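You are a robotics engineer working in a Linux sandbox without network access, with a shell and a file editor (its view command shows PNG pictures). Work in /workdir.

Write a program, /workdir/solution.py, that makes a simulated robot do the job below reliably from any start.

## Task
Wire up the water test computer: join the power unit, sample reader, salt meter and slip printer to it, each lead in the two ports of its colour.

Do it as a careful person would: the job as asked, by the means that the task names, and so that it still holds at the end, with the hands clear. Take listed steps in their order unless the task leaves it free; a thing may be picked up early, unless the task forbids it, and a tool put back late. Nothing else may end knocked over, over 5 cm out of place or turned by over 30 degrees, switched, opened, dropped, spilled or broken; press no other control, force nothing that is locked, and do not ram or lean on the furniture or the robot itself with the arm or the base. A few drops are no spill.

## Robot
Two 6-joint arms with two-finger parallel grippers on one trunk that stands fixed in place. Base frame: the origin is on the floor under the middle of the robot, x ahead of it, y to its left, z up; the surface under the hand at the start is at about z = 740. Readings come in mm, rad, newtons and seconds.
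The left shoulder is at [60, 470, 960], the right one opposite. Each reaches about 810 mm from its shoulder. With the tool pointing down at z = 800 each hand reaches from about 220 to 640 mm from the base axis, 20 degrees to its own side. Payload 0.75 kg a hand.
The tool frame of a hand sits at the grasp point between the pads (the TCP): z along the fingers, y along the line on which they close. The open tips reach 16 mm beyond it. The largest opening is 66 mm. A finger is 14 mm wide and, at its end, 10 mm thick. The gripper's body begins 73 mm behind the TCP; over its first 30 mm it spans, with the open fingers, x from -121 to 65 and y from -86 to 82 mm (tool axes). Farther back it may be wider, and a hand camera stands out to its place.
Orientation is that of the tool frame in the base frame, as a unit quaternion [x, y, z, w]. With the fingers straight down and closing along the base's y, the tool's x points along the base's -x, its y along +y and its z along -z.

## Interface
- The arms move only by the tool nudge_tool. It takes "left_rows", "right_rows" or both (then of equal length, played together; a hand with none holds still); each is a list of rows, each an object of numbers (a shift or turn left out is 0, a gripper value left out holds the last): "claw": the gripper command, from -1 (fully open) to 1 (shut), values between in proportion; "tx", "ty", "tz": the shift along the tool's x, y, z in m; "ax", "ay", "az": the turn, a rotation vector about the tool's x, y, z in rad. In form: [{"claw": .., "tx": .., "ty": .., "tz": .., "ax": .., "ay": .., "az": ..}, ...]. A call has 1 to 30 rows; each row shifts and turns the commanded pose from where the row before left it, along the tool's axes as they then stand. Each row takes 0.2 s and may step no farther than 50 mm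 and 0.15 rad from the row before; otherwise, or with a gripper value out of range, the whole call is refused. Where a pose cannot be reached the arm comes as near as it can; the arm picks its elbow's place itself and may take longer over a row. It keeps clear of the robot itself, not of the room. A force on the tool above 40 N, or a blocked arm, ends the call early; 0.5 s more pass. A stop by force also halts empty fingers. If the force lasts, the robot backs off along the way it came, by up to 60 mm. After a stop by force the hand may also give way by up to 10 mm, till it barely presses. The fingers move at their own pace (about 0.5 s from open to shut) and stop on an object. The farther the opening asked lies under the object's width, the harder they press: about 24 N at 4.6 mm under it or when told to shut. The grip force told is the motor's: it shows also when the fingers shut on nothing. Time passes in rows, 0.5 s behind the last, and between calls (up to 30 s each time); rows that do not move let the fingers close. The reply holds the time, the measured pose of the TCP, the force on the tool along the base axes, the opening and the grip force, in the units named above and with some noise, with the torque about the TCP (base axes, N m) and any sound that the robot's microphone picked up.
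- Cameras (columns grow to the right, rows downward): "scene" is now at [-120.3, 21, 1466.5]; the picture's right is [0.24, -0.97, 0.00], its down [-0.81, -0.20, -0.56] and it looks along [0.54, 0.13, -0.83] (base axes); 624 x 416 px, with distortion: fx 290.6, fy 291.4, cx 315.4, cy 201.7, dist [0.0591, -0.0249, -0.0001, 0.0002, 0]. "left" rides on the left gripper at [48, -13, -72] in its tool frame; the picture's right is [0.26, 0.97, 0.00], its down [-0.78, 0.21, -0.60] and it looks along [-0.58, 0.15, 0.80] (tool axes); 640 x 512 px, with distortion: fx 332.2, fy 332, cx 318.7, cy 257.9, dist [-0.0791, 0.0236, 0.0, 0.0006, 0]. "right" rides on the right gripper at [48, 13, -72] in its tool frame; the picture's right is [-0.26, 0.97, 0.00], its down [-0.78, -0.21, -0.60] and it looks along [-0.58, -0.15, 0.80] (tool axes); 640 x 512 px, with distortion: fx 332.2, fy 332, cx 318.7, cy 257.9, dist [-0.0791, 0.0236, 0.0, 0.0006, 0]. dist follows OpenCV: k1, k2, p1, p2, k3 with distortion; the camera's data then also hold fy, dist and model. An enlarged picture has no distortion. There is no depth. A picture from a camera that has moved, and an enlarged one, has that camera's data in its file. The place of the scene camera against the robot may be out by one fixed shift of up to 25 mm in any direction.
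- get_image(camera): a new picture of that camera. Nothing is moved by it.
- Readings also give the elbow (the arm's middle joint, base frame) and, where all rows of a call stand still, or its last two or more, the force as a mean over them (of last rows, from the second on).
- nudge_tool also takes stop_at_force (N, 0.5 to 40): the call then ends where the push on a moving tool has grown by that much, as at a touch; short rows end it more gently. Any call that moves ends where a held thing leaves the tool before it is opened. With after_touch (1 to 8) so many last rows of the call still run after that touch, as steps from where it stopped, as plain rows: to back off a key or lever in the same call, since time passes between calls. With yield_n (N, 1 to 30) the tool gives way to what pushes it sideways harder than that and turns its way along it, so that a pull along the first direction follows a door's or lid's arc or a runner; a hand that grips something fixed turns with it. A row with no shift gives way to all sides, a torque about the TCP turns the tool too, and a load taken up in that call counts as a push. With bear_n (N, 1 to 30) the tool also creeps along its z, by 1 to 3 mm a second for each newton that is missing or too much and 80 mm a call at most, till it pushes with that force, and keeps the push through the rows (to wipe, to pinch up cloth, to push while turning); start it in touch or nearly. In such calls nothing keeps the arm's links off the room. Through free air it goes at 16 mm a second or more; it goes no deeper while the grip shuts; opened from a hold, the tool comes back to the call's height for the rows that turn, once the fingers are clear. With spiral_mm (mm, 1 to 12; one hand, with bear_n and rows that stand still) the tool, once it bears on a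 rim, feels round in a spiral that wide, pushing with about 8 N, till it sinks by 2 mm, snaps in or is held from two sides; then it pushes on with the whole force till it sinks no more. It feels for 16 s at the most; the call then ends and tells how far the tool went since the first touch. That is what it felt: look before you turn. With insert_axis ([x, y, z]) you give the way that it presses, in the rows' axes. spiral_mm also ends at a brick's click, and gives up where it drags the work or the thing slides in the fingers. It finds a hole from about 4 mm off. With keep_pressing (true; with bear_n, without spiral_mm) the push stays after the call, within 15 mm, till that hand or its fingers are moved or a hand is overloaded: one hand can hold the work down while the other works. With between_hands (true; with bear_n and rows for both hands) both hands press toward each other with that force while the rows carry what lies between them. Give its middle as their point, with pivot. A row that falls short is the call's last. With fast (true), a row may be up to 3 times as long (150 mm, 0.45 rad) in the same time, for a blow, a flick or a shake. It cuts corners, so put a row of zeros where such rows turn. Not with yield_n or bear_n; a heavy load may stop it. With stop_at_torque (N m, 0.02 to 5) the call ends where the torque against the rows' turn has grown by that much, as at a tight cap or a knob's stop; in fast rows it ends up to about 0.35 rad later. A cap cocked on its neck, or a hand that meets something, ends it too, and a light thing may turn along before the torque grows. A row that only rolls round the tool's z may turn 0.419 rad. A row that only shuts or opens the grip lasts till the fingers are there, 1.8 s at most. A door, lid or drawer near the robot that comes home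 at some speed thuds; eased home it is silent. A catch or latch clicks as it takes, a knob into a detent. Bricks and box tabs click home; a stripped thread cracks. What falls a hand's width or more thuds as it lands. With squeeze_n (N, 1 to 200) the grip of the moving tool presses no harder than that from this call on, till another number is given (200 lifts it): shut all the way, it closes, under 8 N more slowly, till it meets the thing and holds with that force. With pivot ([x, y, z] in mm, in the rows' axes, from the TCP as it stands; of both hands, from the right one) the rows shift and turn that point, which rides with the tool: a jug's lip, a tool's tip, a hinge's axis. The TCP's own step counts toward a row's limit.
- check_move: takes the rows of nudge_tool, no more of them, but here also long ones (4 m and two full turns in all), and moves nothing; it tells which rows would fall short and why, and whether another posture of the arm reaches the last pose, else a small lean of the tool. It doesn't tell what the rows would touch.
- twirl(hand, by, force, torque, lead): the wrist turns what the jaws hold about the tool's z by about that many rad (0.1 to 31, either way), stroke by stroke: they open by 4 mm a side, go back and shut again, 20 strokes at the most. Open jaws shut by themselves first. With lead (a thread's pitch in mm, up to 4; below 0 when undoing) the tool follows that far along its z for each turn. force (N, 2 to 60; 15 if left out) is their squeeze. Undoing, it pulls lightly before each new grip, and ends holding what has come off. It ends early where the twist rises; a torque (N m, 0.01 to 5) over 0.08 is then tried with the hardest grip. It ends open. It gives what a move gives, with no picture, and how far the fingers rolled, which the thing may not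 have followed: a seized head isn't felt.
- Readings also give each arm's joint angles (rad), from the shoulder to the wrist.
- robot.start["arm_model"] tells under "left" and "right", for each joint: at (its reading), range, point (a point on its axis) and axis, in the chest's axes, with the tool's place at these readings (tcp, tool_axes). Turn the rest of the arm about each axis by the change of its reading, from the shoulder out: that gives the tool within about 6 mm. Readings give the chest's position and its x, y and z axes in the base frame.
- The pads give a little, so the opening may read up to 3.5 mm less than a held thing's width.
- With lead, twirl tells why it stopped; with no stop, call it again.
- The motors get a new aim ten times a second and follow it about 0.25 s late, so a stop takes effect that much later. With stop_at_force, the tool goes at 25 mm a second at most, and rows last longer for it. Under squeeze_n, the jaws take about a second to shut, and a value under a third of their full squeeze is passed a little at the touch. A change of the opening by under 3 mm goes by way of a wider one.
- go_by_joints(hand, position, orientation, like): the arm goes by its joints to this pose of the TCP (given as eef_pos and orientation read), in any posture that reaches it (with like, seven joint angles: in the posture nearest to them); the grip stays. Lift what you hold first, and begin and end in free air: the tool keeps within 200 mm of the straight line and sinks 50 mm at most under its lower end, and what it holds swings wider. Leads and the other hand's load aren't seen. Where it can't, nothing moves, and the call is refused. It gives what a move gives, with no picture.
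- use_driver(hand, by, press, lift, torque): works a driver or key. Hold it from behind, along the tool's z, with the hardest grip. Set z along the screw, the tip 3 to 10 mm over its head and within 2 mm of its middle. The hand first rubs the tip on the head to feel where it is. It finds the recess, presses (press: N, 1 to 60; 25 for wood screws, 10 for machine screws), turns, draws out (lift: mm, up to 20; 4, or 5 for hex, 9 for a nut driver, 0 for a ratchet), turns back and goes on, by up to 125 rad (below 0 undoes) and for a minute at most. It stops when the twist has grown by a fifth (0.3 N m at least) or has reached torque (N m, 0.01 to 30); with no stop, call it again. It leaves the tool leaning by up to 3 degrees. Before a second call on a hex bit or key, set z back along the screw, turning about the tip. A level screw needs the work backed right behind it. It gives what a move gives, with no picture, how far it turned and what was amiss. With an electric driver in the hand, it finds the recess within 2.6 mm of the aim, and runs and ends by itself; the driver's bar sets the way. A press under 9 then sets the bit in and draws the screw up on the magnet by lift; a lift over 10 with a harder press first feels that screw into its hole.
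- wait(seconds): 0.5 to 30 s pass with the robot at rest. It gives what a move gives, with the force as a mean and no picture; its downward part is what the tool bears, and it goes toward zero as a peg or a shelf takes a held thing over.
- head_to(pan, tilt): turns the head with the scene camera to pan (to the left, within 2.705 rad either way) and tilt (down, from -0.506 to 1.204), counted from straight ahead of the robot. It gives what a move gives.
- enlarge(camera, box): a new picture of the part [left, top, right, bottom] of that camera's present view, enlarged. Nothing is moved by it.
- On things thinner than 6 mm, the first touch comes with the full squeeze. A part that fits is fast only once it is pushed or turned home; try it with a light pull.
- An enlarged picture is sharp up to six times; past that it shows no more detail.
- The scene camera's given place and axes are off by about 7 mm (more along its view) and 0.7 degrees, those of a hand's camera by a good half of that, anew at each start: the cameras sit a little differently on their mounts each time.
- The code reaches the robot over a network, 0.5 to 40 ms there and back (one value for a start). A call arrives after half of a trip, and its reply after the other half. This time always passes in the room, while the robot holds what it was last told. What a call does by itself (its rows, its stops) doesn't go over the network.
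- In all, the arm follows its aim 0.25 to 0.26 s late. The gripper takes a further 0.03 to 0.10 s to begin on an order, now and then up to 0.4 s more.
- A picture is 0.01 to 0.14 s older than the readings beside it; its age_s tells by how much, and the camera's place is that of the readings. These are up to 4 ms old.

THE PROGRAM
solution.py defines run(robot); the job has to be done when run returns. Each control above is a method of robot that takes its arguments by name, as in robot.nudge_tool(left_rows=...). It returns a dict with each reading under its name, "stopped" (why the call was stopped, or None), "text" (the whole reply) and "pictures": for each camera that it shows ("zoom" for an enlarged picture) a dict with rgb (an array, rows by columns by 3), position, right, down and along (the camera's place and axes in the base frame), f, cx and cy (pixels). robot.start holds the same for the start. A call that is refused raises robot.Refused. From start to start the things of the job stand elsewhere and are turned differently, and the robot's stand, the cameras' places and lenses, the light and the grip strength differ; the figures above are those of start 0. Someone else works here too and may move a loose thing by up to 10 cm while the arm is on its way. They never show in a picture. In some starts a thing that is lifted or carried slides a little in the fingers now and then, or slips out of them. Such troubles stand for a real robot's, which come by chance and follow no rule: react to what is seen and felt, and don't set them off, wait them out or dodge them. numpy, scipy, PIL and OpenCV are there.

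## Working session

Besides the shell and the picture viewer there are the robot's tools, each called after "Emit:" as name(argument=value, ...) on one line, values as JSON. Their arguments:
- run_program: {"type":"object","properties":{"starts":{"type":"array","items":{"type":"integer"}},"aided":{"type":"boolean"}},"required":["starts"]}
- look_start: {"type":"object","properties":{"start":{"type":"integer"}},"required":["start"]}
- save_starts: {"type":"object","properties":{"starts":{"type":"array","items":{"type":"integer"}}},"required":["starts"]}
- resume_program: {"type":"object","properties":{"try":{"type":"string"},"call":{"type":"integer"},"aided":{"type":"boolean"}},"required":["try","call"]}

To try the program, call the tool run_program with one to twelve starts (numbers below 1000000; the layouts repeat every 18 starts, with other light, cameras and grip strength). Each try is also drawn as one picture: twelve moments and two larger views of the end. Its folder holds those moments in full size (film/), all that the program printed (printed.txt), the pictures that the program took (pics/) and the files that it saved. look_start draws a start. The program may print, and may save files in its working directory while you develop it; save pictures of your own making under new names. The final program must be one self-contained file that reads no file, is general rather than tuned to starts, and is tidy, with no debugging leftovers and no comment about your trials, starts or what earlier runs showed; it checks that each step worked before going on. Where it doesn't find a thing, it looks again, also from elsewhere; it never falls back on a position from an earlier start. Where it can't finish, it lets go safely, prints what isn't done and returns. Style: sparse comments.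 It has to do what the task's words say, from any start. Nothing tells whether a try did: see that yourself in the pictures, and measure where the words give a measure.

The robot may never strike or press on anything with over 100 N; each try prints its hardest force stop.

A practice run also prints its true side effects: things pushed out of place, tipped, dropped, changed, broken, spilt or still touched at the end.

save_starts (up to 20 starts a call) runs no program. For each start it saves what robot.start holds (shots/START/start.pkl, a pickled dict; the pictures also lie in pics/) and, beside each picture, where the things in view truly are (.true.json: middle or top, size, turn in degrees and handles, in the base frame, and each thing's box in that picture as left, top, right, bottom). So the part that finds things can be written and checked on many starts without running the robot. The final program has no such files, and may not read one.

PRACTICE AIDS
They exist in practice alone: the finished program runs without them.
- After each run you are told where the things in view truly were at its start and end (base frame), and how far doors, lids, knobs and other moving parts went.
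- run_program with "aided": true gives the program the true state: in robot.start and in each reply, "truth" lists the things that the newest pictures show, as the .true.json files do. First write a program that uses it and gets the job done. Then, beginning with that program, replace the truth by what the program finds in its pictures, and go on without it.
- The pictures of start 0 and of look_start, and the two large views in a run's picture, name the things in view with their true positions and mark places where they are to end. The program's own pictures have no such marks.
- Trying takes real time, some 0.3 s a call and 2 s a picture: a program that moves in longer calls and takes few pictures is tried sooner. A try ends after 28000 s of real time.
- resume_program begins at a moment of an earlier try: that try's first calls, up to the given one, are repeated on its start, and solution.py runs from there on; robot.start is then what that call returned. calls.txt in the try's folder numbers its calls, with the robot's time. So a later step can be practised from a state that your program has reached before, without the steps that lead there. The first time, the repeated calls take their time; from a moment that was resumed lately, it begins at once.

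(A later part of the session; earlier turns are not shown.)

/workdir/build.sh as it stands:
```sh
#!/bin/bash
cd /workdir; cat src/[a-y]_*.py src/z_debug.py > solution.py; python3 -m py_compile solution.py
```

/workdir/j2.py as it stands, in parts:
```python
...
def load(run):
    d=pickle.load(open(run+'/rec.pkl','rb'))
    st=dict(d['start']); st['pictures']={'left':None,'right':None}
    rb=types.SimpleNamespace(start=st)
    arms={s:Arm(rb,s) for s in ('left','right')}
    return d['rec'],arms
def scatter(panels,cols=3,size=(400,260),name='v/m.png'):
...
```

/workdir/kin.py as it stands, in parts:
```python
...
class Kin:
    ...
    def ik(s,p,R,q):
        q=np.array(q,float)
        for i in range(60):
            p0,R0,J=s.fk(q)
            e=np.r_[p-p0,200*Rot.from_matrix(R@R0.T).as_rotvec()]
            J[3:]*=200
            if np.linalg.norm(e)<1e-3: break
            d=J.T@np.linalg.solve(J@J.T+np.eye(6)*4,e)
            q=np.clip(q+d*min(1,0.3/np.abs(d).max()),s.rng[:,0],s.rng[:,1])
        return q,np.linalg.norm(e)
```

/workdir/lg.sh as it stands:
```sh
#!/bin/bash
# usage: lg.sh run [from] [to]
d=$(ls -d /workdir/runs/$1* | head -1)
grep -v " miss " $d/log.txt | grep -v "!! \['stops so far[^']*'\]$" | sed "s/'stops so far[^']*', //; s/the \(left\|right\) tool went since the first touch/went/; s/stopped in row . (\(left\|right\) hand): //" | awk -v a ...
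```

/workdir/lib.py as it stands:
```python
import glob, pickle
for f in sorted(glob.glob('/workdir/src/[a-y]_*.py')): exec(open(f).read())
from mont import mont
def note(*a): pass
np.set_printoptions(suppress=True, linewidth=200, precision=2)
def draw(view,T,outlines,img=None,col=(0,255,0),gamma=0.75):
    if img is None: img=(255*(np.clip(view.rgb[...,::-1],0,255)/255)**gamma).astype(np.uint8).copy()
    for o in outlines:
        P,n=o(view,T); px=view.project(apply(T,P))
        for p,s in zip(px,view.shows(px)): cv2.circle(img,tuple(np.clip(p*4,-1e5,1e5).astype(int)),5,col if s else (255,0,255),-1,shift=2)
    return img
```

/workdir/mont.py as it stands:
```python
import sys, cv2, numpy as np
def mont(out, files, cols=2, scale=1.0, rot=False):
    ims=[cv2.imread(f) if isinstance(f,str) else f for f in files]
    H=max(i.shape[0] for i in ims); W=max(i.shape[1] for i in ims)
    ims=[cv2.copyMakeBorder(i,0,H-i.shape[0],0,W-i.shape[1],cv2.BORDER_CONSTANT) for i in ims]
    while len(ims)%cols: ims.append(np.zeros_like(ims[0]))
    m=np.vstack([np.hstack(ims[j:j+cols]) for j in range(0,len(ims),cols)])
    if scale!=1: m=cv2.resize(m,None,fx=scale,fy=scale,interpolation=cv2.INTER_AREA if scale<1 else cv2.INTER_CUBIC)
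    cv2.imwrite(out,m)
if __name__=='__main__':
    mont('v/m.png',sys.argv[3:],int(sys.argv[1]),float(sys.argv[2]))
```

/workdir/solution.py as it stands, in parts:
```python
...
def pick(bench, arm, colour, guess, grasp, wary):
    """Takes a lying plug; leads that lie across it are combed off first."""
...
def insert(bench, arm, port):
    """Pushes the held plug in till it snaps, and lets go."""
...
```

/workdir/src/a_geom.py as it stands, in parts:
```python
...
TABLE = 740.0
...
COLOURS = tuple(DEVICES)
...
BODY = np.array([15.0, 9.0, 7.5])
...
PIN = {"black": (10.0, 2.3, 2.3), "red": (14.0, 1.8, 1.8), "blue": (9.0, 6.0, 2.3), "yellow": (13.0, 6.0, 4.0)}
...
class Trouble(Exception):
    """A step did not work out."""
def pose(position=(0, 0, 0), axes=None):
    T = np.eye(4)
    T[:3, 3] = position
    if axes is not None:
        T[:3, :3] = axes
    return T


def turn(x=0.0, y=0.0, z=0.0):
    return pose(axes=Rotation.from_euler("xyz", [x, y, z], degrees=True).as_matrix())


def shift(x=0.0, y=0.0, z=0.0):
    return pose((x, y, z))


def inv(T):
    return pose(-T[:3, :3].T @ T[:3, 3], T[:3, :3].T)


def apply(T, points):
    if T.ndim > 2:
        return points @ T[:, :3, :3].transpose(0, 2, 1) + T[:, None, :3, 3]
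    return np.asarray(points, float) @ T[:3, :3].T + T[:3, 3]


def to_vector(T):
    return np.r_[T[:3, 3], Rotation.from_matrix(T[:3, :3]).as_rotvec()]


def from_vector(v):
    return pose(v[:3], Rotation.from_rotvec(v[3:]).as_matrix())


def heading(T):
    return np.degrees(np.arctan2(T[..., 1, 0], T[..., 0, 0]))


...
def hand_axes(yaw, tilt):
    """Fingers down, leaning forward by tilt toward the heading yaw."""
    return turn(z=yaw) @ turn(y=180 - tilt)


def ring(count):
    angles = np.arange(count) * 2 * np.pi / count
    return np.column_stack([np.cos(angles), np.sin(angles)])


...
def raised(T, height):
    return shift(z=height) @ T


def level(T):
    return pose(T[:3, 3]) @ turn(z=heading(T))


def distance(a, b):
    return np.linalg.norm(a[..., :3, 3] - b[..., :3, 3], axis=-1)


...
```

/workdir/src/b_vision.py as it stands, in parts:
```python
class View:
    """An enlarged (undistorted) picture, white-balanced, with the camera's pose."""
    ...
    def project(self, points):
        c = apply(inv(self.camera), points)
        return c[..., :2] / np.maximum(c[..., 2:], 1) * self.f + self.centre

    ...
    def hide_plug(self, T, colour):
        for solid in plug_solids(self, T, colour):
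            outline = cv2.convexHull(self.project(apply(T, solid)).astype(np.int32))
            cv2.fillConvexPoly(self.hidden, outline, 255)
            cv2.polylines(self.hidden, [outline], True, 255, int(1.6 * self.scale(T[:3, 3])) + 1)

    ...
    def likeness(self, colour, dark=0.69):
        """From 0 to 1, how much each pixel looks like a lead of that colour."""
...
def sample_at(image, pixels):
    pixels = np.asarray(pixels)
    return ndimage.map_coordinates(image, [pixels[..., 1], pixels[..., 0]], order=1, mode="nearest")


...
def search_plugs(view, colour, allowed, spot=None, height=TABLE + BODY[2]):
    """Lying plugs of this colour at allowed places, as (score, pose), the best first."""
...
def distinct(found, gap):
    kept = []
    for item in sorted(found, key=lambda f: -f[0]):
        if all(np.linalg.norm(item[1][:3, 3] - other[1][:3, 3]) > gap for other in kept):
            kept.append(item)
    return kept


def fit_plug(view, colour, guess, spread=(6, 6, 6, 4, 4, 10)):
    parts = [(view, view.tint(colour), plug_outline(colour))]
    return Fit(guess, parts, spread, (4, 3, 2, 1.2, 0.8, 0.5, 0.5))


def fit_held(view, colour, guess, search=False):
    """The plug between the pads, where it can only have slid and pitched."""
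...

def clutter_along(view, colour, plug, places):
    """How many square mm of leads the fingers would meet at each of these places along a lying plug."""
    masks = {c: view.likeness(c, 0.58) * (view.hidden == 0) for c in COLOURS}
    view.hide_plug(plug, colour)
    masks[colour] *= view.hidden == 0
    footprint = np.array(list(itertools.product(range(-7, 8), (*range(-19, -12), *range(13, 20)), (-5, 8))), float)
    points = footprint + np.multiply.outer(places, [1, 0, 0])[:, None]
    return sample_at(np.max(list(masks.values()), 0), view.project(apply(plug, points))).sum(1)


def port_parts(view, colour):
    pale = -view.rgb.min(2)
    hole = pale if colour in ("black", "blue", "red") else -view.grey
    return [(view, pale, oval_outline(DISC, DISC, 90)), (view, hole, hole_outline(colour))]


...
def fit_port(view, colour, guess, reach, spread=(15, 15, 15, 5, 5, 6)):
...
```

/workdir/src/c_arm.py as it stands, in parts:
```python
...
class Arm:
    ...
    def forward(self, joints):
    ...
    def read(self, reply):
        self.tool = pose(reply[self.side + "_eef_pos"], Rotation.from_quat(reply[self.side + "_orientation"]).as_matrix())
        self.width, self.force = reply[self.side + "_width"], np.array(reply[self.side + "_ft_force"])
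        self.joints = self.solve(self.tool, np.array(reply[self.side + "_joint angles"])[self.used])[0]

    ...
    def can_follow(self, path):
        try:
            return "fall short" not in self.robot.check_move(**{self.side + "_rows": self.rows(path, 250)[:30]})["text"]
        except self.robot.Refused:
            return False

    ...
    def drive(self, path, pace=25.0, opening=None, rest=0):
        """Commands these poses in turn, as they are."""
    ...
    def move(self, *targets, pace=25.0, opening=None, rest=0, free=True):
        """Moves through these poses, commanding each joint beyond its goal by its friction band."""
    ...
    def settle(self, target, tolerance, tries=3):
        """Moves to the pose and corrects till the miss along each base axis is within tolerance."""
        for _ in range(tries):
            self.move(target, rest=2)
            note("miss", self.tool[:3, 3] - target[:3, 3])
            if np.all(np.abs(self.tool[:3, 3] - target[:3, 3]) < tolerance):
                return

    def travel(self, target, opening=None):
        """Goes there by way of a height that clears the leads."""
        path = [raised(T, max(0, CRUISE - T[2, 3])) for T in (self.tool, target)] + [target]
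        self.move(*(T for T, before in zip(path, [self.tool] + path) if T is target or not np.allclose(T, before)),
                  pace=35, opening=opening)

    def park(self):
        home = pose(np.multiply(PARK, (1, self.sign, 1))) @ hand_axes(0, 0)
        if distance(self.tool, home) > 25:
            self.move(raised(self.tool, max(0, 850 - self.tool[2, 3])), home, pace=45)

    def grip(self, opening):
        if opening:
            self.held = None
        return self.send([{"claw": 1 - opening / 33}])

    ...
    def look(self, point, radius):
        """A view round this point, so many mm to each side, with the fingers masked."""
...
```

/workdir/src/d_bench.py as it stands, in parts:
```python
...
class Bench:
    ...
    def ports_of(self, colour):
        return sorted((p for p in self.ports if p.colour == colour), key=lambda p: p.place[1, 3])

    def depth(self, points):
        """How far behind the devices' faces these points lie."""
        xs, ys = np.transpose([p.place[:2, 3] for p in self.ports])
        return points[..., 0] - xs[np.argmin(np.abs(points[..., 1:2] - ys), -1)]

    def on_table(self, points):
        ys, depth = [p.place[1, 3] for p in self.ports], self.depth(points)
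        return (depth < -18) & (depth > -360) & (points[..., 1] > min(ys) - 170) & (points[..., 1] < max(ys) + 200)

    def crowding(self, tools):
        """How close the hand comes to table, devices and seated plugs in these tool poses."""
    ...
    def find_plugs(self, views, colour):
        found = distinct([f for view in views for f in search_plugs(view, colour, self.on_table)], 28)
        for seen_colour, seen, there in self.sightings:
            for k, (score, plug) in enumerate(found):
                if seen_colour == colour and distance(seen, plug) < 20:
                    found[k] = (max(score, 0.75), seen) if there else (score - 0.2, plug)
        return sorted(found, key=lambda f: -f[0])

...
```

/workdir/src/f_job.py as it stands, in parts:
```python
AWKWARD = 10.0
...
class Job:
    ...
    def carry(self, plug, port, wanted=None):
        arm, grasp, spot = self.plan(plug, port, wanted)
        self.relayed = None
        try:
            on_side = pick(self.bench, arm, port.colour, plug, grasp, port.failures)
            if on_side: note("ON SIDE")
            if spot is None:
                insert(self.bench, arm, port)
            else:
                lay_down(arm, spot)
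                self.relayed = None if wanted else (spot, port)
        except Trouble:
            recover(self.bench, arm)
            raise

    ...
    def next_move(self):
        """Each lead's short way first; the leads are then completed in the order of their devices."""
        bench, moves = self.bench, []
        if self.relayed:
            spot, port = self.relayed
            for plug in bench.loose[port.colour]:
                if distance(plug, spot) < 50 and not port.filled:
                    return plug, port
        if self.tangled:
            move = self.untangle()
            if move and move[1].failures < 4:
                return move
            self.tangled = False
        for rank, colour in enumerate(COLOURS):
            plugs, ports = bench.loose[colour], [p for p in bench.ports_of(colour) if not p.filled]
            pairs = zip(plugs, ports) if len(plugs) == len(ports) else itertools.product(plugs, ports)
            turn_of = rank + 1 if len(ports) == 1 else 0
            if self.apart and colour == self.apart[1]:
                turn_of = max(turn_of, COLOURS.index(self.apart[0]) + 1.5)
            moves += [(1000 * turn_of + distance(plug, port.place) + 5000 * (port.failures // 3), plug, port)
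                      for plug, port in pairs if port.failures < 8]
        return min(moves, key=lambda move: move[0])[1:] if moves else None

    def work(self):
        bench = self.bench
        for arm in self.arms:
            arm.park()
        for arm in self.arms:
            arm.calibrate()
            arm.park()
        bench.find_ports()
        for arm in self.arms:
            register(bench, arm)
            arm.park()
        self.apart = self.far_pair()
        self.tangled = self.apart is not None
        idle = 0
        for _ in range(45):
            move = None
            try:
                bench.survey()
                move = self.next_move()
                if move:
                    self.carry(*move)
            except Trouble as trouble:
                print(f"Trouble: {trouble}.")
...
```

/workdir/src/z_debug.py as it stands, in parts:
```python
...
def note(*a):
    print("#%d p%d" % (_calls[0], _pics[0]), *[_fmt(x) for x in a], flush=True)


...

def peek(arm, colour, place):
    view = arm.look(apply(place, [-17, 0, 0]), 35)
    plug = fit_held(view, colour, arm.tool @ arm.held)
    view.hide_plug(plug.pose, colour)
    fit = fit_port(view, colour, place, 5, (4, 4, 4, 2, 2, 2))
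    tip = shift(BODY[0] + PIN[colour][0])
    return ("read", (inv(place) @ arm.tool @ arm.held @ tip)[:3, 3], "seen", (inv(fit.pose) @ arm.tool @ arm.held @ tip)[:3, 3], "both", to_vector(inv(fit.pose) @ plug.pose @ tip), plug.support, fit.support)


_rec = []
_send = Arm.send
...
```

```bash
cd /workdir; grep " T \| miss \|near" runs/015_start9/log.txt | cut -d' ' -f1,3- | sed 's/ T / /; s/\[[^]]*\] [01]\.[0-9]* [0-9]* tip/tip/'
```

```text
#35 miss [-0.5 -0.3 -0.7]
#41 near tip [-22.1 -1.5 0.4 0.0 -0.5 0.4]
#43 near tip [-9.5 -0.1 -0.8 0.3 -0.9 -0.7]
#45 near tip [-3.7 -0.4 -0.1 0.1 -0.1 -0.2]
#46 miss [-0.0 -0.2 -0.2]
#52 red miss [0.2 0.6 0.8] before [-1.6 0.1 2.7] pressed read [2.7 0.1 0.0] seen [2.6 0.1 0.1] F [-2.9 -0.3 -0.5]
#54    wiggled read [4.1 0.1 -0.5] seen [4.1 -0.2 -0.5] F [10.7 8.2 -10.3]
#60 red miss [0.5 -0.5 -0.1] before [-1.6 -1.2 1.8] pressed read [2.4 -0.3 0.6] seen [2.2 -0.5 0.4] F [-3.7 -0.4 0.0]
#62    wiggled read [3.6 0.2 -0.1] seen [3.7 -0.2 -0.3] F [9.2 5.5 -8.4]
#68 red miss [-0.2 -0.7 0.3] before [-2.2 -1.0 0.4] pressed read [3.9 0.4 -0.5] seen [3.7 -0.3 -0.6] F [-0.6 0.4 -0.3]
#74 red miss [0.2 0.7 -0.3] before [-1.6 1.3 -0.4] pressed read [2.8 1.4 -1.5] seen [2.5 0.9 -1.3] F [9.9 10.9 2.8]
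#76    wiggled read [4.9 0.1 -0.6] seen [4.7 -0.3 -0.6] F [15.5 11.3 -9.9]
#82 red miss [-0.1 0.3 -0.2] before [-2.2 0.2 -1.5] pressed read [2.6 -0.0 -2.1] seen [2.7 -0.2 -2.0] F [3.3 5.7 3.7]
#84    wiggled read [3.4 -0.1 -0.3] seen [3.3 -0.4 -0.4] F [7.5 5.4 -9.9]
#90 red miss [-0.0 -0.8 -0.0] before [-1.8 0.1 0.5] pressed read [4.4 -0.1 -0.5] seen [4.3 -0.4 -0.6] F [10.7 10.2 -0.2]
#96 red miss [0.6 0.1 0.4] before [-1.6 -0.3 1.3] pressed read [3.4 0.2 -1.0] seen [3.4 -0.4 -0.6] F [-1.2 -1.2 0.2]
#102 red miss [-0.2 0.5 -0.0] before [-2.2 0.1 0.6] pressed read [3.8 0.0 -0.7] seen [3.6 -0.4 -0.7] F [-3.9 -2.6 0.6]
#108 red miss [-0.4 -0.2 -0.0] before [-2.2 -1.3 -0.1] pressed read [3.4 -0.1 -0.6] seen [3.4 -0.5 -0.7] F [-0.2 0.8 -0.1]
#114 red miss [0.2 -0.6 -0.1] before [-1.7 -1.5 -0.6] pressed read [3.9 -0.0 -0.5] seen [3.9 -0.5 -0.7] F [-2.3 -0.9 -0.1]
#120 red miss [0.4 -0.8 -0.5] before [-0.8 -0.4 -1.0] pressed read [4.0 0.2 -0.8] seen [3.7 -0.2 -0.9] F [-1.1 -0.6 -1.6]
#126 red miss [-0.6 1.2 0.2] before [-2.9 1.2 2.1] pressed read [2.3 2.1 1.4] seen [2.1 1.8 1.7] F [-4.9 -0.7 1.8]
#128    wiggled read [3.8 -0.0 -0.3] seen [3.6 -0.3 -0.4] F [13.9 9.9 -9.2]
#134 red miss [1.1 -0.1 0.3] before [-1.2 1.0 1.7] pressed read [2.1 2.4 0.8] seen [1.5 2.1 1.0] F [-6.5 -2.9 3.1]
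#136    wiggled read [4.4 -0.2 -0.4] seen [4.3 -0.5 -0.7] F [15.2 11.2 -9.0]
#142 red miss [-0.7 0.8 -0.0] before [-3.0 1.0 -0.3] pressed read [2.8 0.8 -1.1] seen [2.6 0.6 -1.3] F [-5.9 -3.1 1.5]
#144    wiggled read [3.4 -0.2 -0.1] seen [3.6 -0.5 -0.5] F [5.6 3.0 -10.7]
#150 push 6.00 [6.4 -0.1 -0.4] [4.9 4.6 1.5] False
#151 push 7.50 [7.6 0.1 -0.5] [-2.0 -0.4 2.2] False
#152 push 9.00 [8.9 0.1 -0.5] [-2.2 -0.7 1.5] False
#153 push 10.50 [9.5 0.3 -0.7] [-4.2 -1.8 2.2] False
#154 push 12.00 [10.7 0.4 -0.6] [-6.4 -3.8 3.3] False
#155 push 13.50 [12.4 0.7 -0.6] [-7.7 -3.7 3.5] False
#156 push 15.00 [14.1 0.6 -0.6] [-7.6 -5.1 4.1] False
#157 push 16.50 [15.3 0.8 -0.4] [-7.5 -3.5 4.0] True
#158 end ([14.8 -0.5 -0.8], [14.4 -0.3 -0.9])
#172 miss [-0.1 -0.5 -0.2]
#178 near tip [-22.1 -2.2 1.2 -1.3 0.3 -2.0]
#180 near tip [-8.8 -1.7 -0.9 0.3 -0.9 0.2]
#182 near tip [-2.6 -0.3 1.0 0.0 -0.3 0.1]
#183 miss [0.5 -0.7 -0.0]
#189 blue miss [0.5 0.4 0.4] before [-1.3 0.4 2.1] pressed read [3.1 -0.4 0.4] seen [3.2 -0.5 0.7] F [-1.6 1.5 -1.0]
#191    wiggled read [2.9 -0.4 -0.6] seen [3.1 -0.3 -0.2] F [17.5 -19.8 -8.5]
#197 blue miss [0.4 -0.1 -0.4] before [-1.6 -1.1 1.3] pressed read [2.3 -2.2 0.2] seen [2.2 -2.2 0.4] F [-0.2 -1.0 0.7]
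#199    wiggled read [2.5 0.0 -1.2] seen [2.9 0.1 -0.8] F [32.1 -38.2 -7.3]
#205 blue miss [-1.0 -0.2 -0.0] before [-3.2 -0.4 0.5] pressed read [2.2 -1.6 -0.9] seen [2.1 -2.0 -1.0] F [-6.2 5.4 0.3]
#207    wiggled read [2.2 -0.1 -2.7] seen [2.2 -0.4 -2.9] F [25.2 -30.7 -8.6]
#213 blue miss [0.2 -0.1 -0.4] before [-1.7 0.5 -0.6] pressed read [3.1 -0.8 -1.2] seen [3.1 -0.8 -1.0] F [2.0 -6.5 3.5]
#215    wiggled read [3.0 -0.3 -1.1] seen [3.2 -0.4 -0.9] F [26.2 -31.8 -9.5]
#221 blue miss [0.4 0.5 -0.6] before [-1.8 0.7 -1.6] pressed read [3.3 0.1 -1.6] seen [3.7 -0.1 -1.5] F [-3.2 1.3 2.1]
#227 blue miss [0.2 -0.1 -0.3] before [-1.7 0.6 0.2] pressed read [2.2 0.2 -1.2] seen [2.5 0.1 -1.1] F [0.3 -2.3 -0.3]
#229    wiggled read [2.5 0.5 -1.2] seen [2.8 0.3 -1.1] F [31.6 -37.1 -7.9]
#235 blue miss [-0.5 0.7 0.0] before [-2.4 0.1 1.3] pressed read [2.5 -0.6 -0.9] seen [2.8 -0.6 -0.9] F [-1.6 1.7 -1.6]
#237    wiggled read [2.7 -0.4 -0.9] seen [3.1 -0.3 -0.9] F [24.6 -28.3 -9.1]
#243 blue miss [-0.0 -0.4 -0.5] before [-1.9 -0.6 -0.2] pressed read [2.5 -1.8 -1.6] seen [2.3 -2.1 -1.6] F [-3.0 0.5 -0.7]
#245    wiggled read [2.6 0.4 -2.1] seen [2.7 0.2 -2.4] F [30.1 -37.2 -9.2]
#251 blue miss [0.1 0.9 -0.6] before [-2.2 -0.0 -0.9] pressed read [2.4 -0.6 -1.7] seen [2.7 -0.9 -1.5] F [-3.0 1.8 2.5]
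#253    wiggled read [2.0 0.5 -3.9] seen [2.2 0.1 -3.2] F [27.1 -31.7 -9.1]
#259 blue miss [0.2 -0.2 -0.4] before [-1.7 -1.5 -0.7] pressed read [2.4 -2.8 -1.6] seen [2.3 -2.5 -1.4] F [17.8 -23.8 2.7]
#261    wiggled read [2.1 -0.0 -2.1] seen [1.9 0.5 -1.8] F [31.8 -37.5 -7.1]
#267 blue miss [0.2 -0.2 0.3] before [-2.3 0.6 0.2] pressed read [2.5 -0.3 -1.5] seen [2.8 -0.3 -1.5] F [-2.8 1.4 -1.6]
#269    wiggled read [2.2 0.1 -1.5] seen [2.6 0.1 -1.5] F [28.3 -34.8 -8.0]
#275 blue miss [-0.1 0.3 0.9] before [-1.9 0.2 2.5] pressed read [1.8 -1.2 1.2] seen [1.8 -1.3 1.2] F [-2.2 1.0 0.3]
#277    wiggled read [2.1 -0.1 -1.9] seen [1.7 0.1 -1.5] F [15.5 -18.2 -8.4]
#283 blue miss [-0.2 -0.3 -0.4] before [-2.3 1.1 0.9] pressed read [2.9 0.1 -1.0] seen [3.1 0.0 -1.0] F [-2.3 0.5 1.1]
#285    wiggled read [3.4 -0.0 -1.0] seen [3.5 -0.1 -0.9] F [27.8 -33.2 -8.1]
#291 blue miss [-0.1 -0.5 -0.2] before [-1.6 -0.5 -0.9] pressed read [2.5 -1.8 -1.5] seen [2.3 -1.8 -1.4] F [-3.4 1.0 1.1]
#293    wiggled read [2.2 0.4 -1.5] seen [2.3 0.4 -1.1] F [30.9 -37.7 -7.4]
#300 push 6.00 [3.4 -0.6 -1.5] [-13.7 7.2 5.7] False
```

```bash
cd /workdir && grep plan runs/015_start9/log.txt; cat > j5.py <<'EOF'
from j2 import *
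rec,arms=load('runs/015_start9'); arm=arms['left']
L=pickle.load(open('runs/014_start9/exp.pkl','rb'))
L=[l for l in L if l['tag']=='wait']
lead=np.array([l['cj']-l['joints'] for l in L]); W=np.array([np.r_[l['F'],l['T']] for l in L])
tau=np.array([-(arm.forward(l['joints'])[1]*np.array([1e-3]*3+[1]*3)[:,None]).T@w for l,w in zip(L,W)])
tauF=np.array([-(arm.forward(l['joints'])[1][:3]*1e-3).T@w[:3] for l,w in zip(L,W)])
for j in range(6):
    print(j+1,'k',np.polyfit(lead[:,j],tau[:,j],1).round(2),'corr',np.corrcoef(lead[:,j],tau[:,j])[0,1].round(2),'tau range',tau[:,j].min().round(2),tau[:,j].max().round(2), '| F only',np.polyfit(lead[:,j],tauF[:,j],1).round(2),np.corrcoef(lead[:,j],tauF[:,j])[0,1].round(2))
print('T range',W[:,3:].min(0),W[:,3:].max(0))
M=np.linalg.lstsq(np.c_[lead[:,:3]*1000,np.ones(len(L))],W,rcond=None)[0]; print(M.round(3))
print(arm.forward(L[0]['joints'])[1].round(2)); print(arm.points)
EOF
python3 j5.py
```

```text
#29 p2 plan the red port of the salt meter <457 -319 747 y9> right tilt 20.00 cost 0.09 spot None
#166 p47 plan the blue port of the computer <446 346 747 y12> left tilt 32.00 cost 3.62 spot None
1 k [-4.07  0.2 ] corr -0.02 tau range -1.36 1.41 | F only [-9.54  0.23] -0.03
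2 k [54.79 -0.24] corr 0.41 tau range -3.76 2.67 | F only [49.59 -0.34] 0.33
3 k [397.34  -2.21] corr 0.93 tau range -4.6 3.68 | F only [433.86  -2.36] 0.93
4 k [-39.45  -0.35] corr -0.59 tau range -0.6 0.38 | F only [-51.99  -0.42] -0.61
5 k [-225.94   -2.01] corr -0.71 tau range -2.4 1.85 | F only [-297.82   -2.52] -0.78
6 k [-3.56  0.02] corr -0.33 tau range -0.13 0.09 | F only [ 0.02 -0.  ] 0.21
T range [-0.33 -0.22 -0.24] [0.33 0.23 0.27]
[[ 0.04  0.21 -0.1  -0.03 -0.01 -0.02]
 [-0.21  0.27  0.23 -0.   -0.   -0.  ]
 [ 0.59 -0.85  0.22  0.03  0.02  0.02]
 [-4.76  6.3   0.61 -0.15 -0.09 -0.09]]
[[-368.9   -77.93 -206.18 -119.66  -45.15    0.06]
 [-348.5   109.87  290.68  -33.91  193.47    0.11]
 [  -0.   -502.52 -291.77  -57.33  -20.38    0.03]
 [   0.      0.82    0.82   -0.47    0.87   -0.43]
 [   0.      0.58    0.58    0.66    0.25   -0.01]
 [  -1.      0.      0.      0.59    0.42    0.9 ]]
[[  60.1  470.   912.1]
 [  60.1  470.   960.1]
 [ 115.1  425.  1257.6]
 [ 269.8  298.3 1263. ]
 [ 347.1  234.9 1265.7]
 [ 346.2  235.7 1161. ]]
```

```bash
cd /workdir && cat > j6.py <<'EOF'
from j2 import *
X=[];Y=[];C=[];Z=[];B=[]
for run in ('runs/013_start9','runs/013_start7','runs/015_start9'):
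    rec,arms=load(run)
    for r in rec:
        arm=arms[r['side']]
        if r['options'] or r['stopped'] or not r['held'] or r['tool'][2,3]<785 or r['n']>183 and '015' in run: continue
        shoulder, elbow, wrist = arm.points[[1, 2, 4]]
        upper, fore, hand = np.linalg.norm([elbow - shoulder, wrist - elbow, arm.zero_tool[:3, 3] - wrist], axis=1)
        T=r['tool']; span=np.linalg.norm(T[:3,3]-hand*T[:3,2]-shoulder)/(upper+fore)
        X.append(span);Y.append(np.linalg.norm(r['force']));C.append(r['joints'][2]<r['joints0'][2]); B.append(abs(r['joints'][4])); Z.append(np.linalg.norm(T[:3,3]-shoulder))
scatter([('F vs span',X,Y,C),('F vs |j5|',B,Y,C),('F vs reach',Z,Y,C)])
rec,arms=load('runs/015_start9'); arm=arms['left']
r=[r for r in rec if r['n']==183][0]; T=r['tool']; print(np.degrees(r['joints']),r['force'],np.linalg.norm(T[:3,3]-hand*T[:3,2]-arm.points[1])/(upper+fore),upper,fore,hand)
EOF
python3 j6.py
```

```text
[ 48.6   55.77  56.65 -31.49  51.53  66.52] [-15.5, 15.5, 3.9] 0.9223715474309709 305.8696617842311 300.0460298020956 199.71131665481556
```

View /workdir/v/m.png

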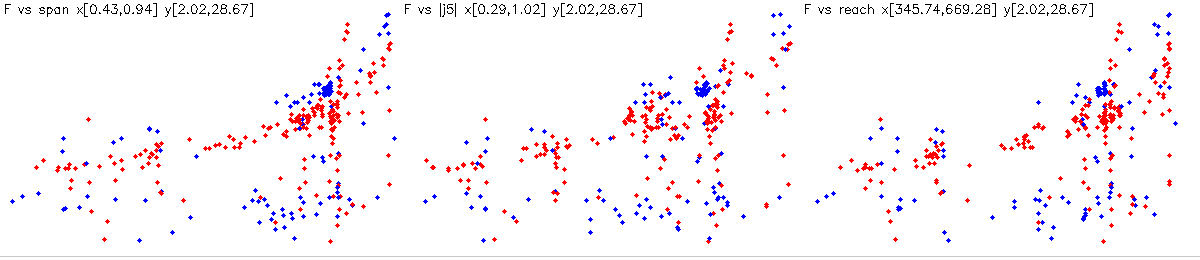

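```bash
cd /workdir && ./lg.sh 013_start7 519 562 | grep -v "loose\|plug2" | cut -c1-150; cat > t8.py <<'EOF'
from lib import *
ims=[]
for n in (241,242):
    v=View(pickle.load(open('runs/013_start9/dbg/s%03d.pkl'%n,'rb')))
    f=search_plugs(v,'black',lambda p:p[0]<540)
    print(n,[(round(s,2),T[:2,3].round().tolist(),round(heading(T))) for s,T in f])
    ims+=[np.clip(v.rgb[...,::-1],0,255).astype(np.uint8),cv2.cvtColor((255*v.likeness('black')).astype(np.uint8),cv2.COLOR_GRAY2BGR)]
ims+=[cv2.resize(cv2.imread('runs/013_start7/dbg/%d.jpg'%k),ims[0].shape[1::-1]) for k in (135,136)]
cv2.imwrite('v/m.png',cv2.resize(np.vstack([np.hstack(ims[:3]),np.hstack(ims[3:])]),None,fx=0.68,fy=0.68,interpolation=cv2.INTER_AREA))
EOF
python3 t8.py
```

```text
#519 p133 grip 16.60
#521 p134 held [0.4 -0.1 1.6 0.1 0.9 -0.2] 0.85 47
#522 p135 port [-6.8 -9.5 18.0 -0.0 0.1 -1.0] 0.00 114
#523 p136 port [7.2 -21.0 24.8 -0.0 0.0 -0.2] 0.00 114
Trouble: the red port of the salt meter is not where it was seen.
#535 p136 plan the red port of the salt meter <360 -240 747 y-18> right tilt 32.00 cost 0.99 spot None
#537 p137 plug red 0.84 0.98 [-14.1 2.4 -2.5 -0.2 1.8 3.1]
#539 p138 COMB 23.00 -21
#544 p138 grip 16.70
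#546 p139 held [0.3 -0.1 1.0 0.1 1.1 -0.1] 0.85 48
#547 p140 port [-13.2 -9.1 20.0 0.0 -0.1 0.6] 0.00 114
#548 p141 port [5.9 -21.0 25.0 0.0 0.1 -0.7] 0.00 114
Trouble: the red port of the salt meter is not where it was seen.
#560 p141 plan the red port of the salt meter <361 -239 747 y-12> right tilt 26.00 cost 0.32 spot None
#562 p142 plug red 0.89 0.98 [-13.5 3.9 -0.9 -0.1 3.3 1.6]
241 [(0.55, [494.0, 110.0], -30)]
242 [(0.7, [441.0, -454.0], -12), (0.64, [343.0, -453.0], 171), (0.64, [362.0, -452.0], -9), (0.64, [317.0, -452.0], -6), (0.55, [286.0, -452.0], 168)]
```

View /workdir/v/m.png

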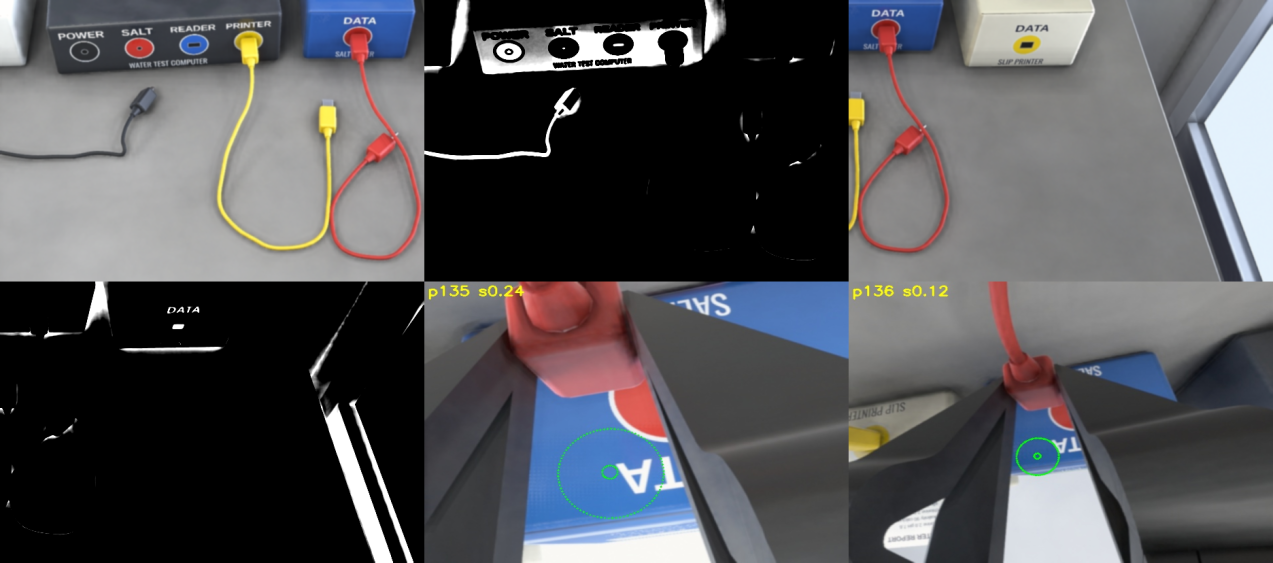

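```bash
cd /workdir && cat > src/e_hands.py <<'EOF'


STAND_OFF = 50.0
# Openings read on a plug that lies flat, and on one that lies on its side.
FLAT, ON_SIDE = (15.6, 18.0), (12.5, 15.6)
CLEAR = 9.0


def grasp_frame(tilt, flip=0):
    """The tool's pose in the plug's frame."""
    return shift(-1, 0, -2.5) @ hand_axes(flip, tilt) @ shift(z=-16)


def strain(bench, arm, tools):
    """How awkward these tool poses of the scene frame are; beyond AWKWARD they are not to be tried."""
    tools = np.reshape(tools, (-1, 4, 4))
    return arm.strain(arm.frame @ tools) + bench.crowding(tools)


def register(bench, arm, near):
    """Ties the arm's frame to the scene camera's by looking at a free port near this y."""
    for port in sorted((p for p in bench.ports if not p.filled), key=lambda p: abs(p.place[1, 3] - near))[:3]:
        stands = [port.place @ shift(-95, 0, 35) @ hand_axes(0, tilt) for tilt in (20, 35)]
        costs = strain(bench, arm, stands)
        if costs.min() > AWKWARD:
            continue
        arm.travel(arm.frame @ stands[int(costs[0] > costs[1] + 2)], opening=66)
        guess = arm.frame @ port.place
        fit = fit_port(arm.look(guess[:3, 3], 70), port.colour, guess, 40, (30, 30, 30, 5, 5, 10))
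        note("register", arm.side, fit.pose[:3, 3] - port.place[:3, 3], fit.support)
        if fit.support > 0.7:
            arm.frame = pose(fit.pose[:3, 3] - port.place[:3, 3])
            port.place = pose(port.place[:3, 3]) @ turn(z=heading(fit.pose))
            return


class Pick:
    """Taking one lying plug. Poses are in the arm's frame."""

    def __init__(self, bench, arm, colour, guess, grasp):
        self.bench, self.arm, self.colour, self.grasp = bench, arm, colour, grasp
        self.plug = arm.frame @ guess
        self.places = np.arange(-23, 40, 2.0)

    def at(self, x=-1, y=0, z=0):
        return self.plug @ shift(x + 1, y, z) @ self.grasp

    def reaches(self, *tools):
        return strain(self.bench, self.arm, inv(self.arm.frame) @ np.array(tools)) < 1.5 * AWKWARD

    def sight(self):
        """Finds the plug from above, and tells how many leads are in the fingers' way at each place along it."""
        bench, arm, guess = self.bench, self.arm, self.plug
        for radius in (70, 160):
            view = arm.look(guess[:3, 3], radius)
            near = lambda p: np.linalg.norm(p - guess[:3, 3]) < 0.7 * radius and bench.on_table(apply(inv(arm.frame), p))
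            found = [f for f in search_plugs(view, self.colour, near, guess[:3, 3], guess[2, 3]) if f[0] > 0.52]
            if found:
                break
        else:
            bench.sightings.append((self.colour, inv(arm.frame) @ guess, False))
            raise Trouble(f"no {self.colour} plug lies where it was seen")
        score, plug = max(found, key=lambda f: f[0] - distance(f[1], guess) / 250)
        fit = fit_plug(view, self.colour, plug)
        self.plug = level(fit.pose)
        note("plug", self.colour, score, fit.support, to_vector(inv(guess) @ fit.pose))
        if distance(self.plug, guess) > 45 or not self.reaches(self.at())[0]:
            bench.sightings.append((self.colour, inv(arm.frame) @ self.plug, True))
            raise Trouble(f"the {self.colour} plug lies otherwise than it seemed")
        hanging = any(p.filled and distance(arm.frame @ p.place, self.plug) < 140 for p in bench.ports)
        clutter = clutter_along(view, self.colour, self.plug, self.places, (3, 10, 18, 26)[:4 if hanging else 2])
        arm.move(self.at(z=24), opening=28, rest=2)
        fit = fit_plug(arm.look(self.plug[:3, 3], 36), self.colour, self.plug, (3, 3, 3, 4, 5, 4))
        note("plug2", to_vector(inv(self.plug) @ fit.pose), fit.support, "clutter", hanging, clutter[::2].astype(int).tolist())
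        if fit.support > 0.4:
            self.plug = level(fit.pose)
        return clutter

    def close(self, x, y=0):
        arm = self.arm
        arm.move(self.at(x, y, 24), self.at(x, y, 4), opening=28 + 2 * abs(y), rest=1)
        arm.settle(self.at(x, y), (2.2, 2.2, 1.3), 2)
        if arm.grip(0):
            arm.grip(28)
            arm.move(self.at(x, y, 3))
            arm.grip(0)
        note("grip", x, y, arm.width)

    def let_go(self):
        self.arm.grip(30)
        self.arm.move(raised(self.arm.tool, 55), opening=None)
        self.arm.grip(62)

    def draw_back(self, x):
        """Slides the plug out from under what lies on its nose."""
        ways = np.array([45, 30, 15])
        way = ways[self.reaches(*(self.at(x - w) for w in ways))].max(initial=0)
        self.arm.move(self.at(x - way, 0, 2), pace=10, free=False)
        self.plug = self.plug @ shift(-way)

    def sweep(self, side, height):
        """Strokes across the plug with shut fingers."""
        path = [self.at(-1, side * y, z) for y, z in ((-24, 24), (-24, height), (38, height), (15, height + 2), (15, 55))]
        if self.reaches(*path).all():
            self.arm.move(*path[:2], opening=0, rest=2)
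            self.arm.move(*path[2:], pace=10, free=False)
        self.arm.move(self.at(z=55), opening=62)

    def topple(self, side):
        """Rolls the gripped plug past its edge and lets it fall flat."""
        for side in (side, -side):
            rolled = self.plug @ shift(z=9) @ turn(x=48 * side) @ self.grasp
            if self.reaches(rolled)[0] and self.arm.can_follow([rolled]):
                self.arm.move(self.at(z=12), rolled, pace=10)
                self.arm.grip(30)
                self.arm.move(rolled @ shift(z=-25), self.at(z=55), opening=30)
                return self.arm.grip(62)
        self.let_go()

    def take(self, luck):
        arm, places, askew = self.arm, self.places, 0
        arm.travel(self.at(z=55), opening=62)
        for attempt in range(6):
            clutter = self.sight()
            side = (-1) ** (attempt + luck)
            cost = np.maximum(clutter - CLEAR, 0) + np.abs(places + 1) / 8 + 4 * (places < -7) + 1000 * (places > 5)
            cost += 1000 * ~self.reaches(*(self.at(x) for x in places))
            x = places[np.argmin(cost)]
            if cost.min() > 25 and attempt < 3:
                note("SWEEP")
                self.sweep((-1) ** luck, 11.5 if attempt == 0 else 1)
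                continue
            self.close(x, 6 * side * askew)
            if x < -7:
                note("TOW")
                if arm.width < FLAT[1]:
                    self.draw_back(x)
                self.let_go()
            elif ON_SIDE[0] < arm.width < ON_SIDE[1]:
                note("TOPPLE")
                self.topple(side)
            elif FLAT[0] <= arm.width < FLAT[1]:
                # The pads centre the plug and square it up.
                off = to_vector(self.grasp @ inv(arm.tool) @ self.plug)
                arm.held = inv(self.grasp) @ from_vector(off * [1, 0, 1, 0, 1, 0])
                self.bench.sightings = [s for s in self.bench.sightings if s[0] != self.colour]
                if clutter[places > x].max() > CLEAR:
                    self.draw_back(x)
                return
            else:
                askew = int(arm.width > FLAT[1])
                self.let_go()
        raise Trouble(f"the fingers did not close cleanly on the {self.colour} plug")


def lay_down(arm, spot):
    target = arm.frame @ spot @ inv(arm.held)
    arm.travel(raised(target, 10))
    arm.move(raised(target, -1.5), pace=6, free=False)
    arm.drive([arm.tool])
    arm.grip(30)
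    arm.move(raised(arm.tool, 40))


class Insertion:
    """Putting the held plug into a port. Places are those of the pin's tip in the port's frame."""

    # The tip seems this deep when it touches the face, and when it is surely in the hole.
    TOUCH, ENTERED = 2.0, 4.8

    def __init__(self, bench, arm, port):
        self.bench, self.arm, self.port, self.colour = bench, arm, port, port.colour
        self.place = arm.frame @ port.place
        self.length = PIN[port.colour][0]
        self.pin = shift(BODY[0] + self.length)

    def at(self, x, y=0, z=0):
        return self.place @ shift(x, y, z) @ inv(self.arm.held @ self.pin)

    def tip(self):
        return (inv(self.place) @ self.arm.tool @ self.arm.held @ self.pin)[:3, 3]

    def approach(self):
        """From the stand-off, finds how the plug sits in the fingers and where the port is."""
        arm, port = self.arm, self.port
        arm.travel(self.at(-STAND_OFF, 0, -5))
        plug = arm.tool @ arm.held
        fit = fit_held(arm.look(plug[:3, 3], 36), self.colour, plug, search=True)
        note("held", to_vector(inv(plug) @ fit.pose), fit.support, fit.count)
        if fit.support > 0.45:
            arm.held = inv(arm.tool) @ fit.pose
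        for side, radius, reach in ((0, 50, 16), (15, 80, 28), (-15, 80, 28)):
            if side:
                arm.move(self.at(-STAND_OFF, side, -14))
            view = arm.look(self.place[:3, 3], radius)
            view.hide_plug(arm.tool @ arm.held, self.colour)
            fit = fit_port(view, self.colour, self.place, reach, (reach, reach, reach, 3, 3, 6))
            note("port", to_vector(inv(self.place) @ fit.pose), fit.support, fit.count)
            if fit.support > 0.55:
                break
        else:
            raise Trouble(f"{port} is not where it was seen")
        self.place = fit.pose
        port.place = pose(port.place[:3, 3]) @ turn(z=heading(self.place))
        if strain(self.bench, arm, port.place @ inv(level(self.place)) @ self.at(self.length))[0] > 2 * AWKWARD:
            raise Trouble(f"the {self.colour} plug sits badly in the fingers")

    def sight(self):
        """Renews the places of plug and port from one picture of both."""
        arm, gap = self.arm, -self.tip()[0]
        view = arm.look(apply(self.place, [-16 - gap / 2, 0, 0]), 34 + gap / 2)
        plug = arm.tool @ arm.held
        fit = fit_held(view, self.colour, plug)
        if fit.support < 0.4:
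            fit = fit_held(view, self.colour, plug, search=True)
        slid = distance(plug @ self.pin, fit.pose @ self.pin)
        note("held", to_vector(inv(plug) @ fit.pose), fit.support, fit.count, slid)
        if fit.support > 0.7 and slid > 1.2:
            arm.held = inv(arm.tool) @ fit.pose
        view.hide_plug(arm.tool @ arm.held, self.colour)
        fit = fit_port(view, self.colour, self.place, 5, (4, 4, 4, 2, 2, 2))
        note("near", to_vector(inv(self.place) @ fit.pose), fit.support, fit.count, "tip", to_vector(inv(fit.pose) @ arm.tool @ arm.held @ self.pin))
        if fit.support > 0.55:
            self.place = fit.pose

    def enter(self, width):
        """Presses the pin lightly on the face and steers it round the mouth till it goes in."""
        trim = np.zeros(2)
        for step, aim in enumerate(np.vstack([[(0, 0.2)] * 4, width * ring(7)[[2, 4, 6, 1, 3, 5, 0]]])):
            x, *across = self.tip()
            if x > self.ENTERED:
                return True
            trim = np.clip(0.7 * trim + 0.6 * (aim - across), -3, 3) if step else np.array([0, 0.5])
            self.arm.move(self.at(max(x + 2.3, self.TOUCH + 1.3), *(aim + trim)), pace=2, rest=2, free=False)
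            note("enter", self.tip(), self.arm.force)
        return self.tip()[0] > self.ENTERED

    def seat(self):
        """Pushes on along the hole till the plug snaps home, and never much farther."""
        arm, stalls = self.arm, 0
        while not arm.snapped and stalls < 5:
            x, *across = self.tip()
            if x > self.length + 5:
                break
            if stalls:
                across = 0.5 * np.array(across) + 0.9 * ring(3)[stalls % 3]
            arm.move(self.at(min(x + 4.5, max(self.length + 2, x + 3)), *across), pace=2, rest=2, free=False)
            note("seat", self.tip(), arm.force, arm.snapped)
            stalls += self.tip()[0] < x + 0.8
        return arm.snapped

    def run(self):
        arm = self.arm
        arm.snapped = False
        self.approach()
        for attempt in range(4):
            for x in (-22, -8, -1):
                arm.move(self.at(x, 0, 0.3), pace=8, rest=2)
                self.sight()
            try:
                if self.enter(0.7 + 0.4 * attempt):
                    self.sight()
                    if self.tip()[0] > self.ENTERED - 1.3:
                        self.seat()
            except Trouble:
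                if arm.held is None:
                    raise
            if arm.snapped:
                self.port.filled = True
                drift = self.place[:3, 3] - (arm.frame @ self.port.place)[:3, 3]
                arm.frame = pose(np.clip(drift / 2, -3, 3)) @ arm.frame
                arm.drive([arm.tool])
                arm.grip(30)
                arm.move(raised(arm.tool, 40))
                return
            note("BACK OUT")
            arm.move(self.at(-6, *self.tip()[1:]), pace=3, free=False)
            if arm.snapped is None:
                break
        raise Trouble(f"the plug did not snap into {self.port}")


def recover(bench, arm):
    """Lays down whatever is held, clear of the devices, and parks the arm."""
    try:
        if arm.held is not None:
            plug = inv(arm.frame) @ level(arm.tool @ arm.held)
            back = shift(min(0, -115 - bench.depth(plug[:3, 3])))
            arm.move(back @ arm.tool, pace=8)
            lay_down(arm, raised(back @ plug, TABLE + BODY[2] - plug[2, 3]))
    except Trouble:
        pass
    for _ in range(3):
        try:
            arm.grip(34)
            return arm.park()
        except Trouble:
            continue
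EOF
python3 - <<'EOF'
s=open('src/e_hands.py').read()
s=s.replace('''            if arm.snapped is None:
                break
''','').replace("55), opening=None)","55))")
open('src/e_hands.py','w').write(s)

s=open('src/b_vision.py').read()
a=s.index('def clutter_along'); b=s.index('def port_parts')
s=s[:a]+'''def clutter_along(view, colour, plug, places, heights):
    """How many square mm of leads may be under or between the fingers at each of these places along a lying plug."""
    masks = {c: view.likeness(c, 0.58) * (view.hidden == 0) for c in COLOURS}
    view.hide_plug(plug, colour)
    masks[colour] *= view.hidden == 0
    slabs = np.array([list(itertools.product(range(-6, 7), range(-15, 16), [z])) for z in heights], float)
    points = slabs + np.multiply.outer(places, [1, 0, 0])[:, None, None]
    return sample_at(np.max(list(masks.values()), 0), view.project(apply(plug, points))).sum(2).max(1)


'''+s[b:]
open('src/b_vision.py','w').write(s)

s=open('src/f_job.py').read()
s=s.replace('''            on_side = pick(self.bench, arm, port.colour, plug, grasp, port.failures)
            if on_side: note("ON SIDE")
            if spot is None:
                insert(self.bench, arm, port)
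''','''            if port.failures and spot is None:
                register(self.bench, arm, port.place[1, 3])
            Pick(self.bench, arm, port.colour, plug, grasp).take(port.failures)
            if spot is None:
                Insertion(self.bench, arm, port).run()
''')
s=s.replace("register(bench, arm)\n","register(bench, arm, 190 * arm.sign)\n")
s=s.replace("port.failures < 8","port.failures < 10").replace("range(45)","range(60)")
open('src/f_job.py','w').write(s)

s=open('src/d_bench.py').read()
s=s.replace('''        found = distinct([f for view in views for f in search_plugs(view, colour, self.on_table)], 28)
''','''        seated = [p.place[:3, 3] for p in self.ports_of(colour) if p.filled]
        allowed = lambda p: self.on_table(p) and all(np.linalg.norm(p - end) < 560 for end in seated)
        found = distinct([f for view in views for f in search_plugs(view, colour, allowed)], 28)
''')
open('src/d_bench.py','w').write(s)

s=open('src/z_debug.py').read()
a=s.index('def peek'); b=s.index('_rec = []')
s=s[:a]+s[b:]
open('src/z_debug.py','w').write(s)
EOF
./build.sh
```

```text
(no output)
```

Emit:
run_program(starts=[9])

```text
start 9: the program ran to its end; ended at 1333 s after 992 calls; force stops 4, the hardest at 40 N; side effects: none; picture: runs/016_start9/film.png
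truly, at the start (base frame, mm): blue lead middle [328.0, 405.0, 743.0]; blue plug middle [430.0, 505.0, 747.0], turned -78.0 degrees; blue plug middle [461.0, 354.0, 747.0], turned -78.0 degrees; black lead middle [356.0, 121.0, 744.0]; black plug middle [422.0, 249.0, 747.0], turned -60.0 degrees; black plug middle [498.0, 116.0, 747.0], turned -61.0 degrees; yellow lead middle [373.0, 4.0, 744.0]; yellow plug middle [502.0, 67.0, 748.0], turned -97.0 degrees; yellow plug middle [486.0, -86.0, 747.0], turned -96.0 degrees; red lead middle [334.0, -246.0, 743.0]; red plug middle [444.0, -152.0, 747.0], turned -82.0 degrees; red plug middle [466.0, -305.0, 747.0], turned -82.0 degrees; salt meter middle [626.0, -123.0, 780.0], turned -89.0 degrees; test computer middle [637.0, 102.0, 877.0], turned -84.0 degrees; sample reader middle [635.0, 341.0, 791.0], turned -87.0 degrees; slip printer middle [634.0, -275.0, 805.0], turned -88.0 degrees
truly, at the end (base frame, mm): blue lead middle [477.0, 181.0, 771.0]; blue plug middle [541.0, 333.0, 778.0], turned -82.0 degrees; blue plug middle [550.0, 62.0, 781.0], turned 95.0 degrees; black lead middle [456.0, 338.0, 758.0]; black plug middle [564.0, 489.0, 780.0], turned -87.0 degrees; black plug middle [537.0, 186.0, 779.0], turned -87.0 degrees; yellow lead middle [446.0, -140.0, 759.0]; yellow plug middle [558.0, 0.0, 780.0], turned -82.0 degrees; yellow plug middle [544.0, -278.0, 780.0], turned -88.0 degrees; red lead middle [432.0, -2.0, 756.0]; red plug middle [547.0, 124.0, 780.0], turned -84.0 degrees; red plug middle [537.0, -125.0, 780.0], turned -89.0 degrees; reagent tablet box middle [400.0, 790.0, 748.0], turned 7.0 degrees; power unit middle [656.0, 491.0, 783.0], turned -90.0 degrees; sample reader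 middle [635.0, 340.0, 791.0], turned -87.0 degrees; slip printer middle [634.0, -275.0, 805.0], turned -88.0 degrees
truly, parts that move: white mailer right inner wall turns from 90 (shut) to 0 (open) degrees: 0 at the start, 0 to 0 on the way, 0 at the end
Trouble: the blue plug lies otherwise than it seemed.
Trouble: the left arm fell short.
Trouble: the blue plug lies otherwise than it seemed.
Trouble: the plug did not snap into the blue port of the computer.
Trouble: the fingers did not close cleanly on the blue plug.
Trouble: the fingers did not close cleanly on the blue plug.
Trouble: no blue plug lies where it was seen.
All four leads are plugged in.
```

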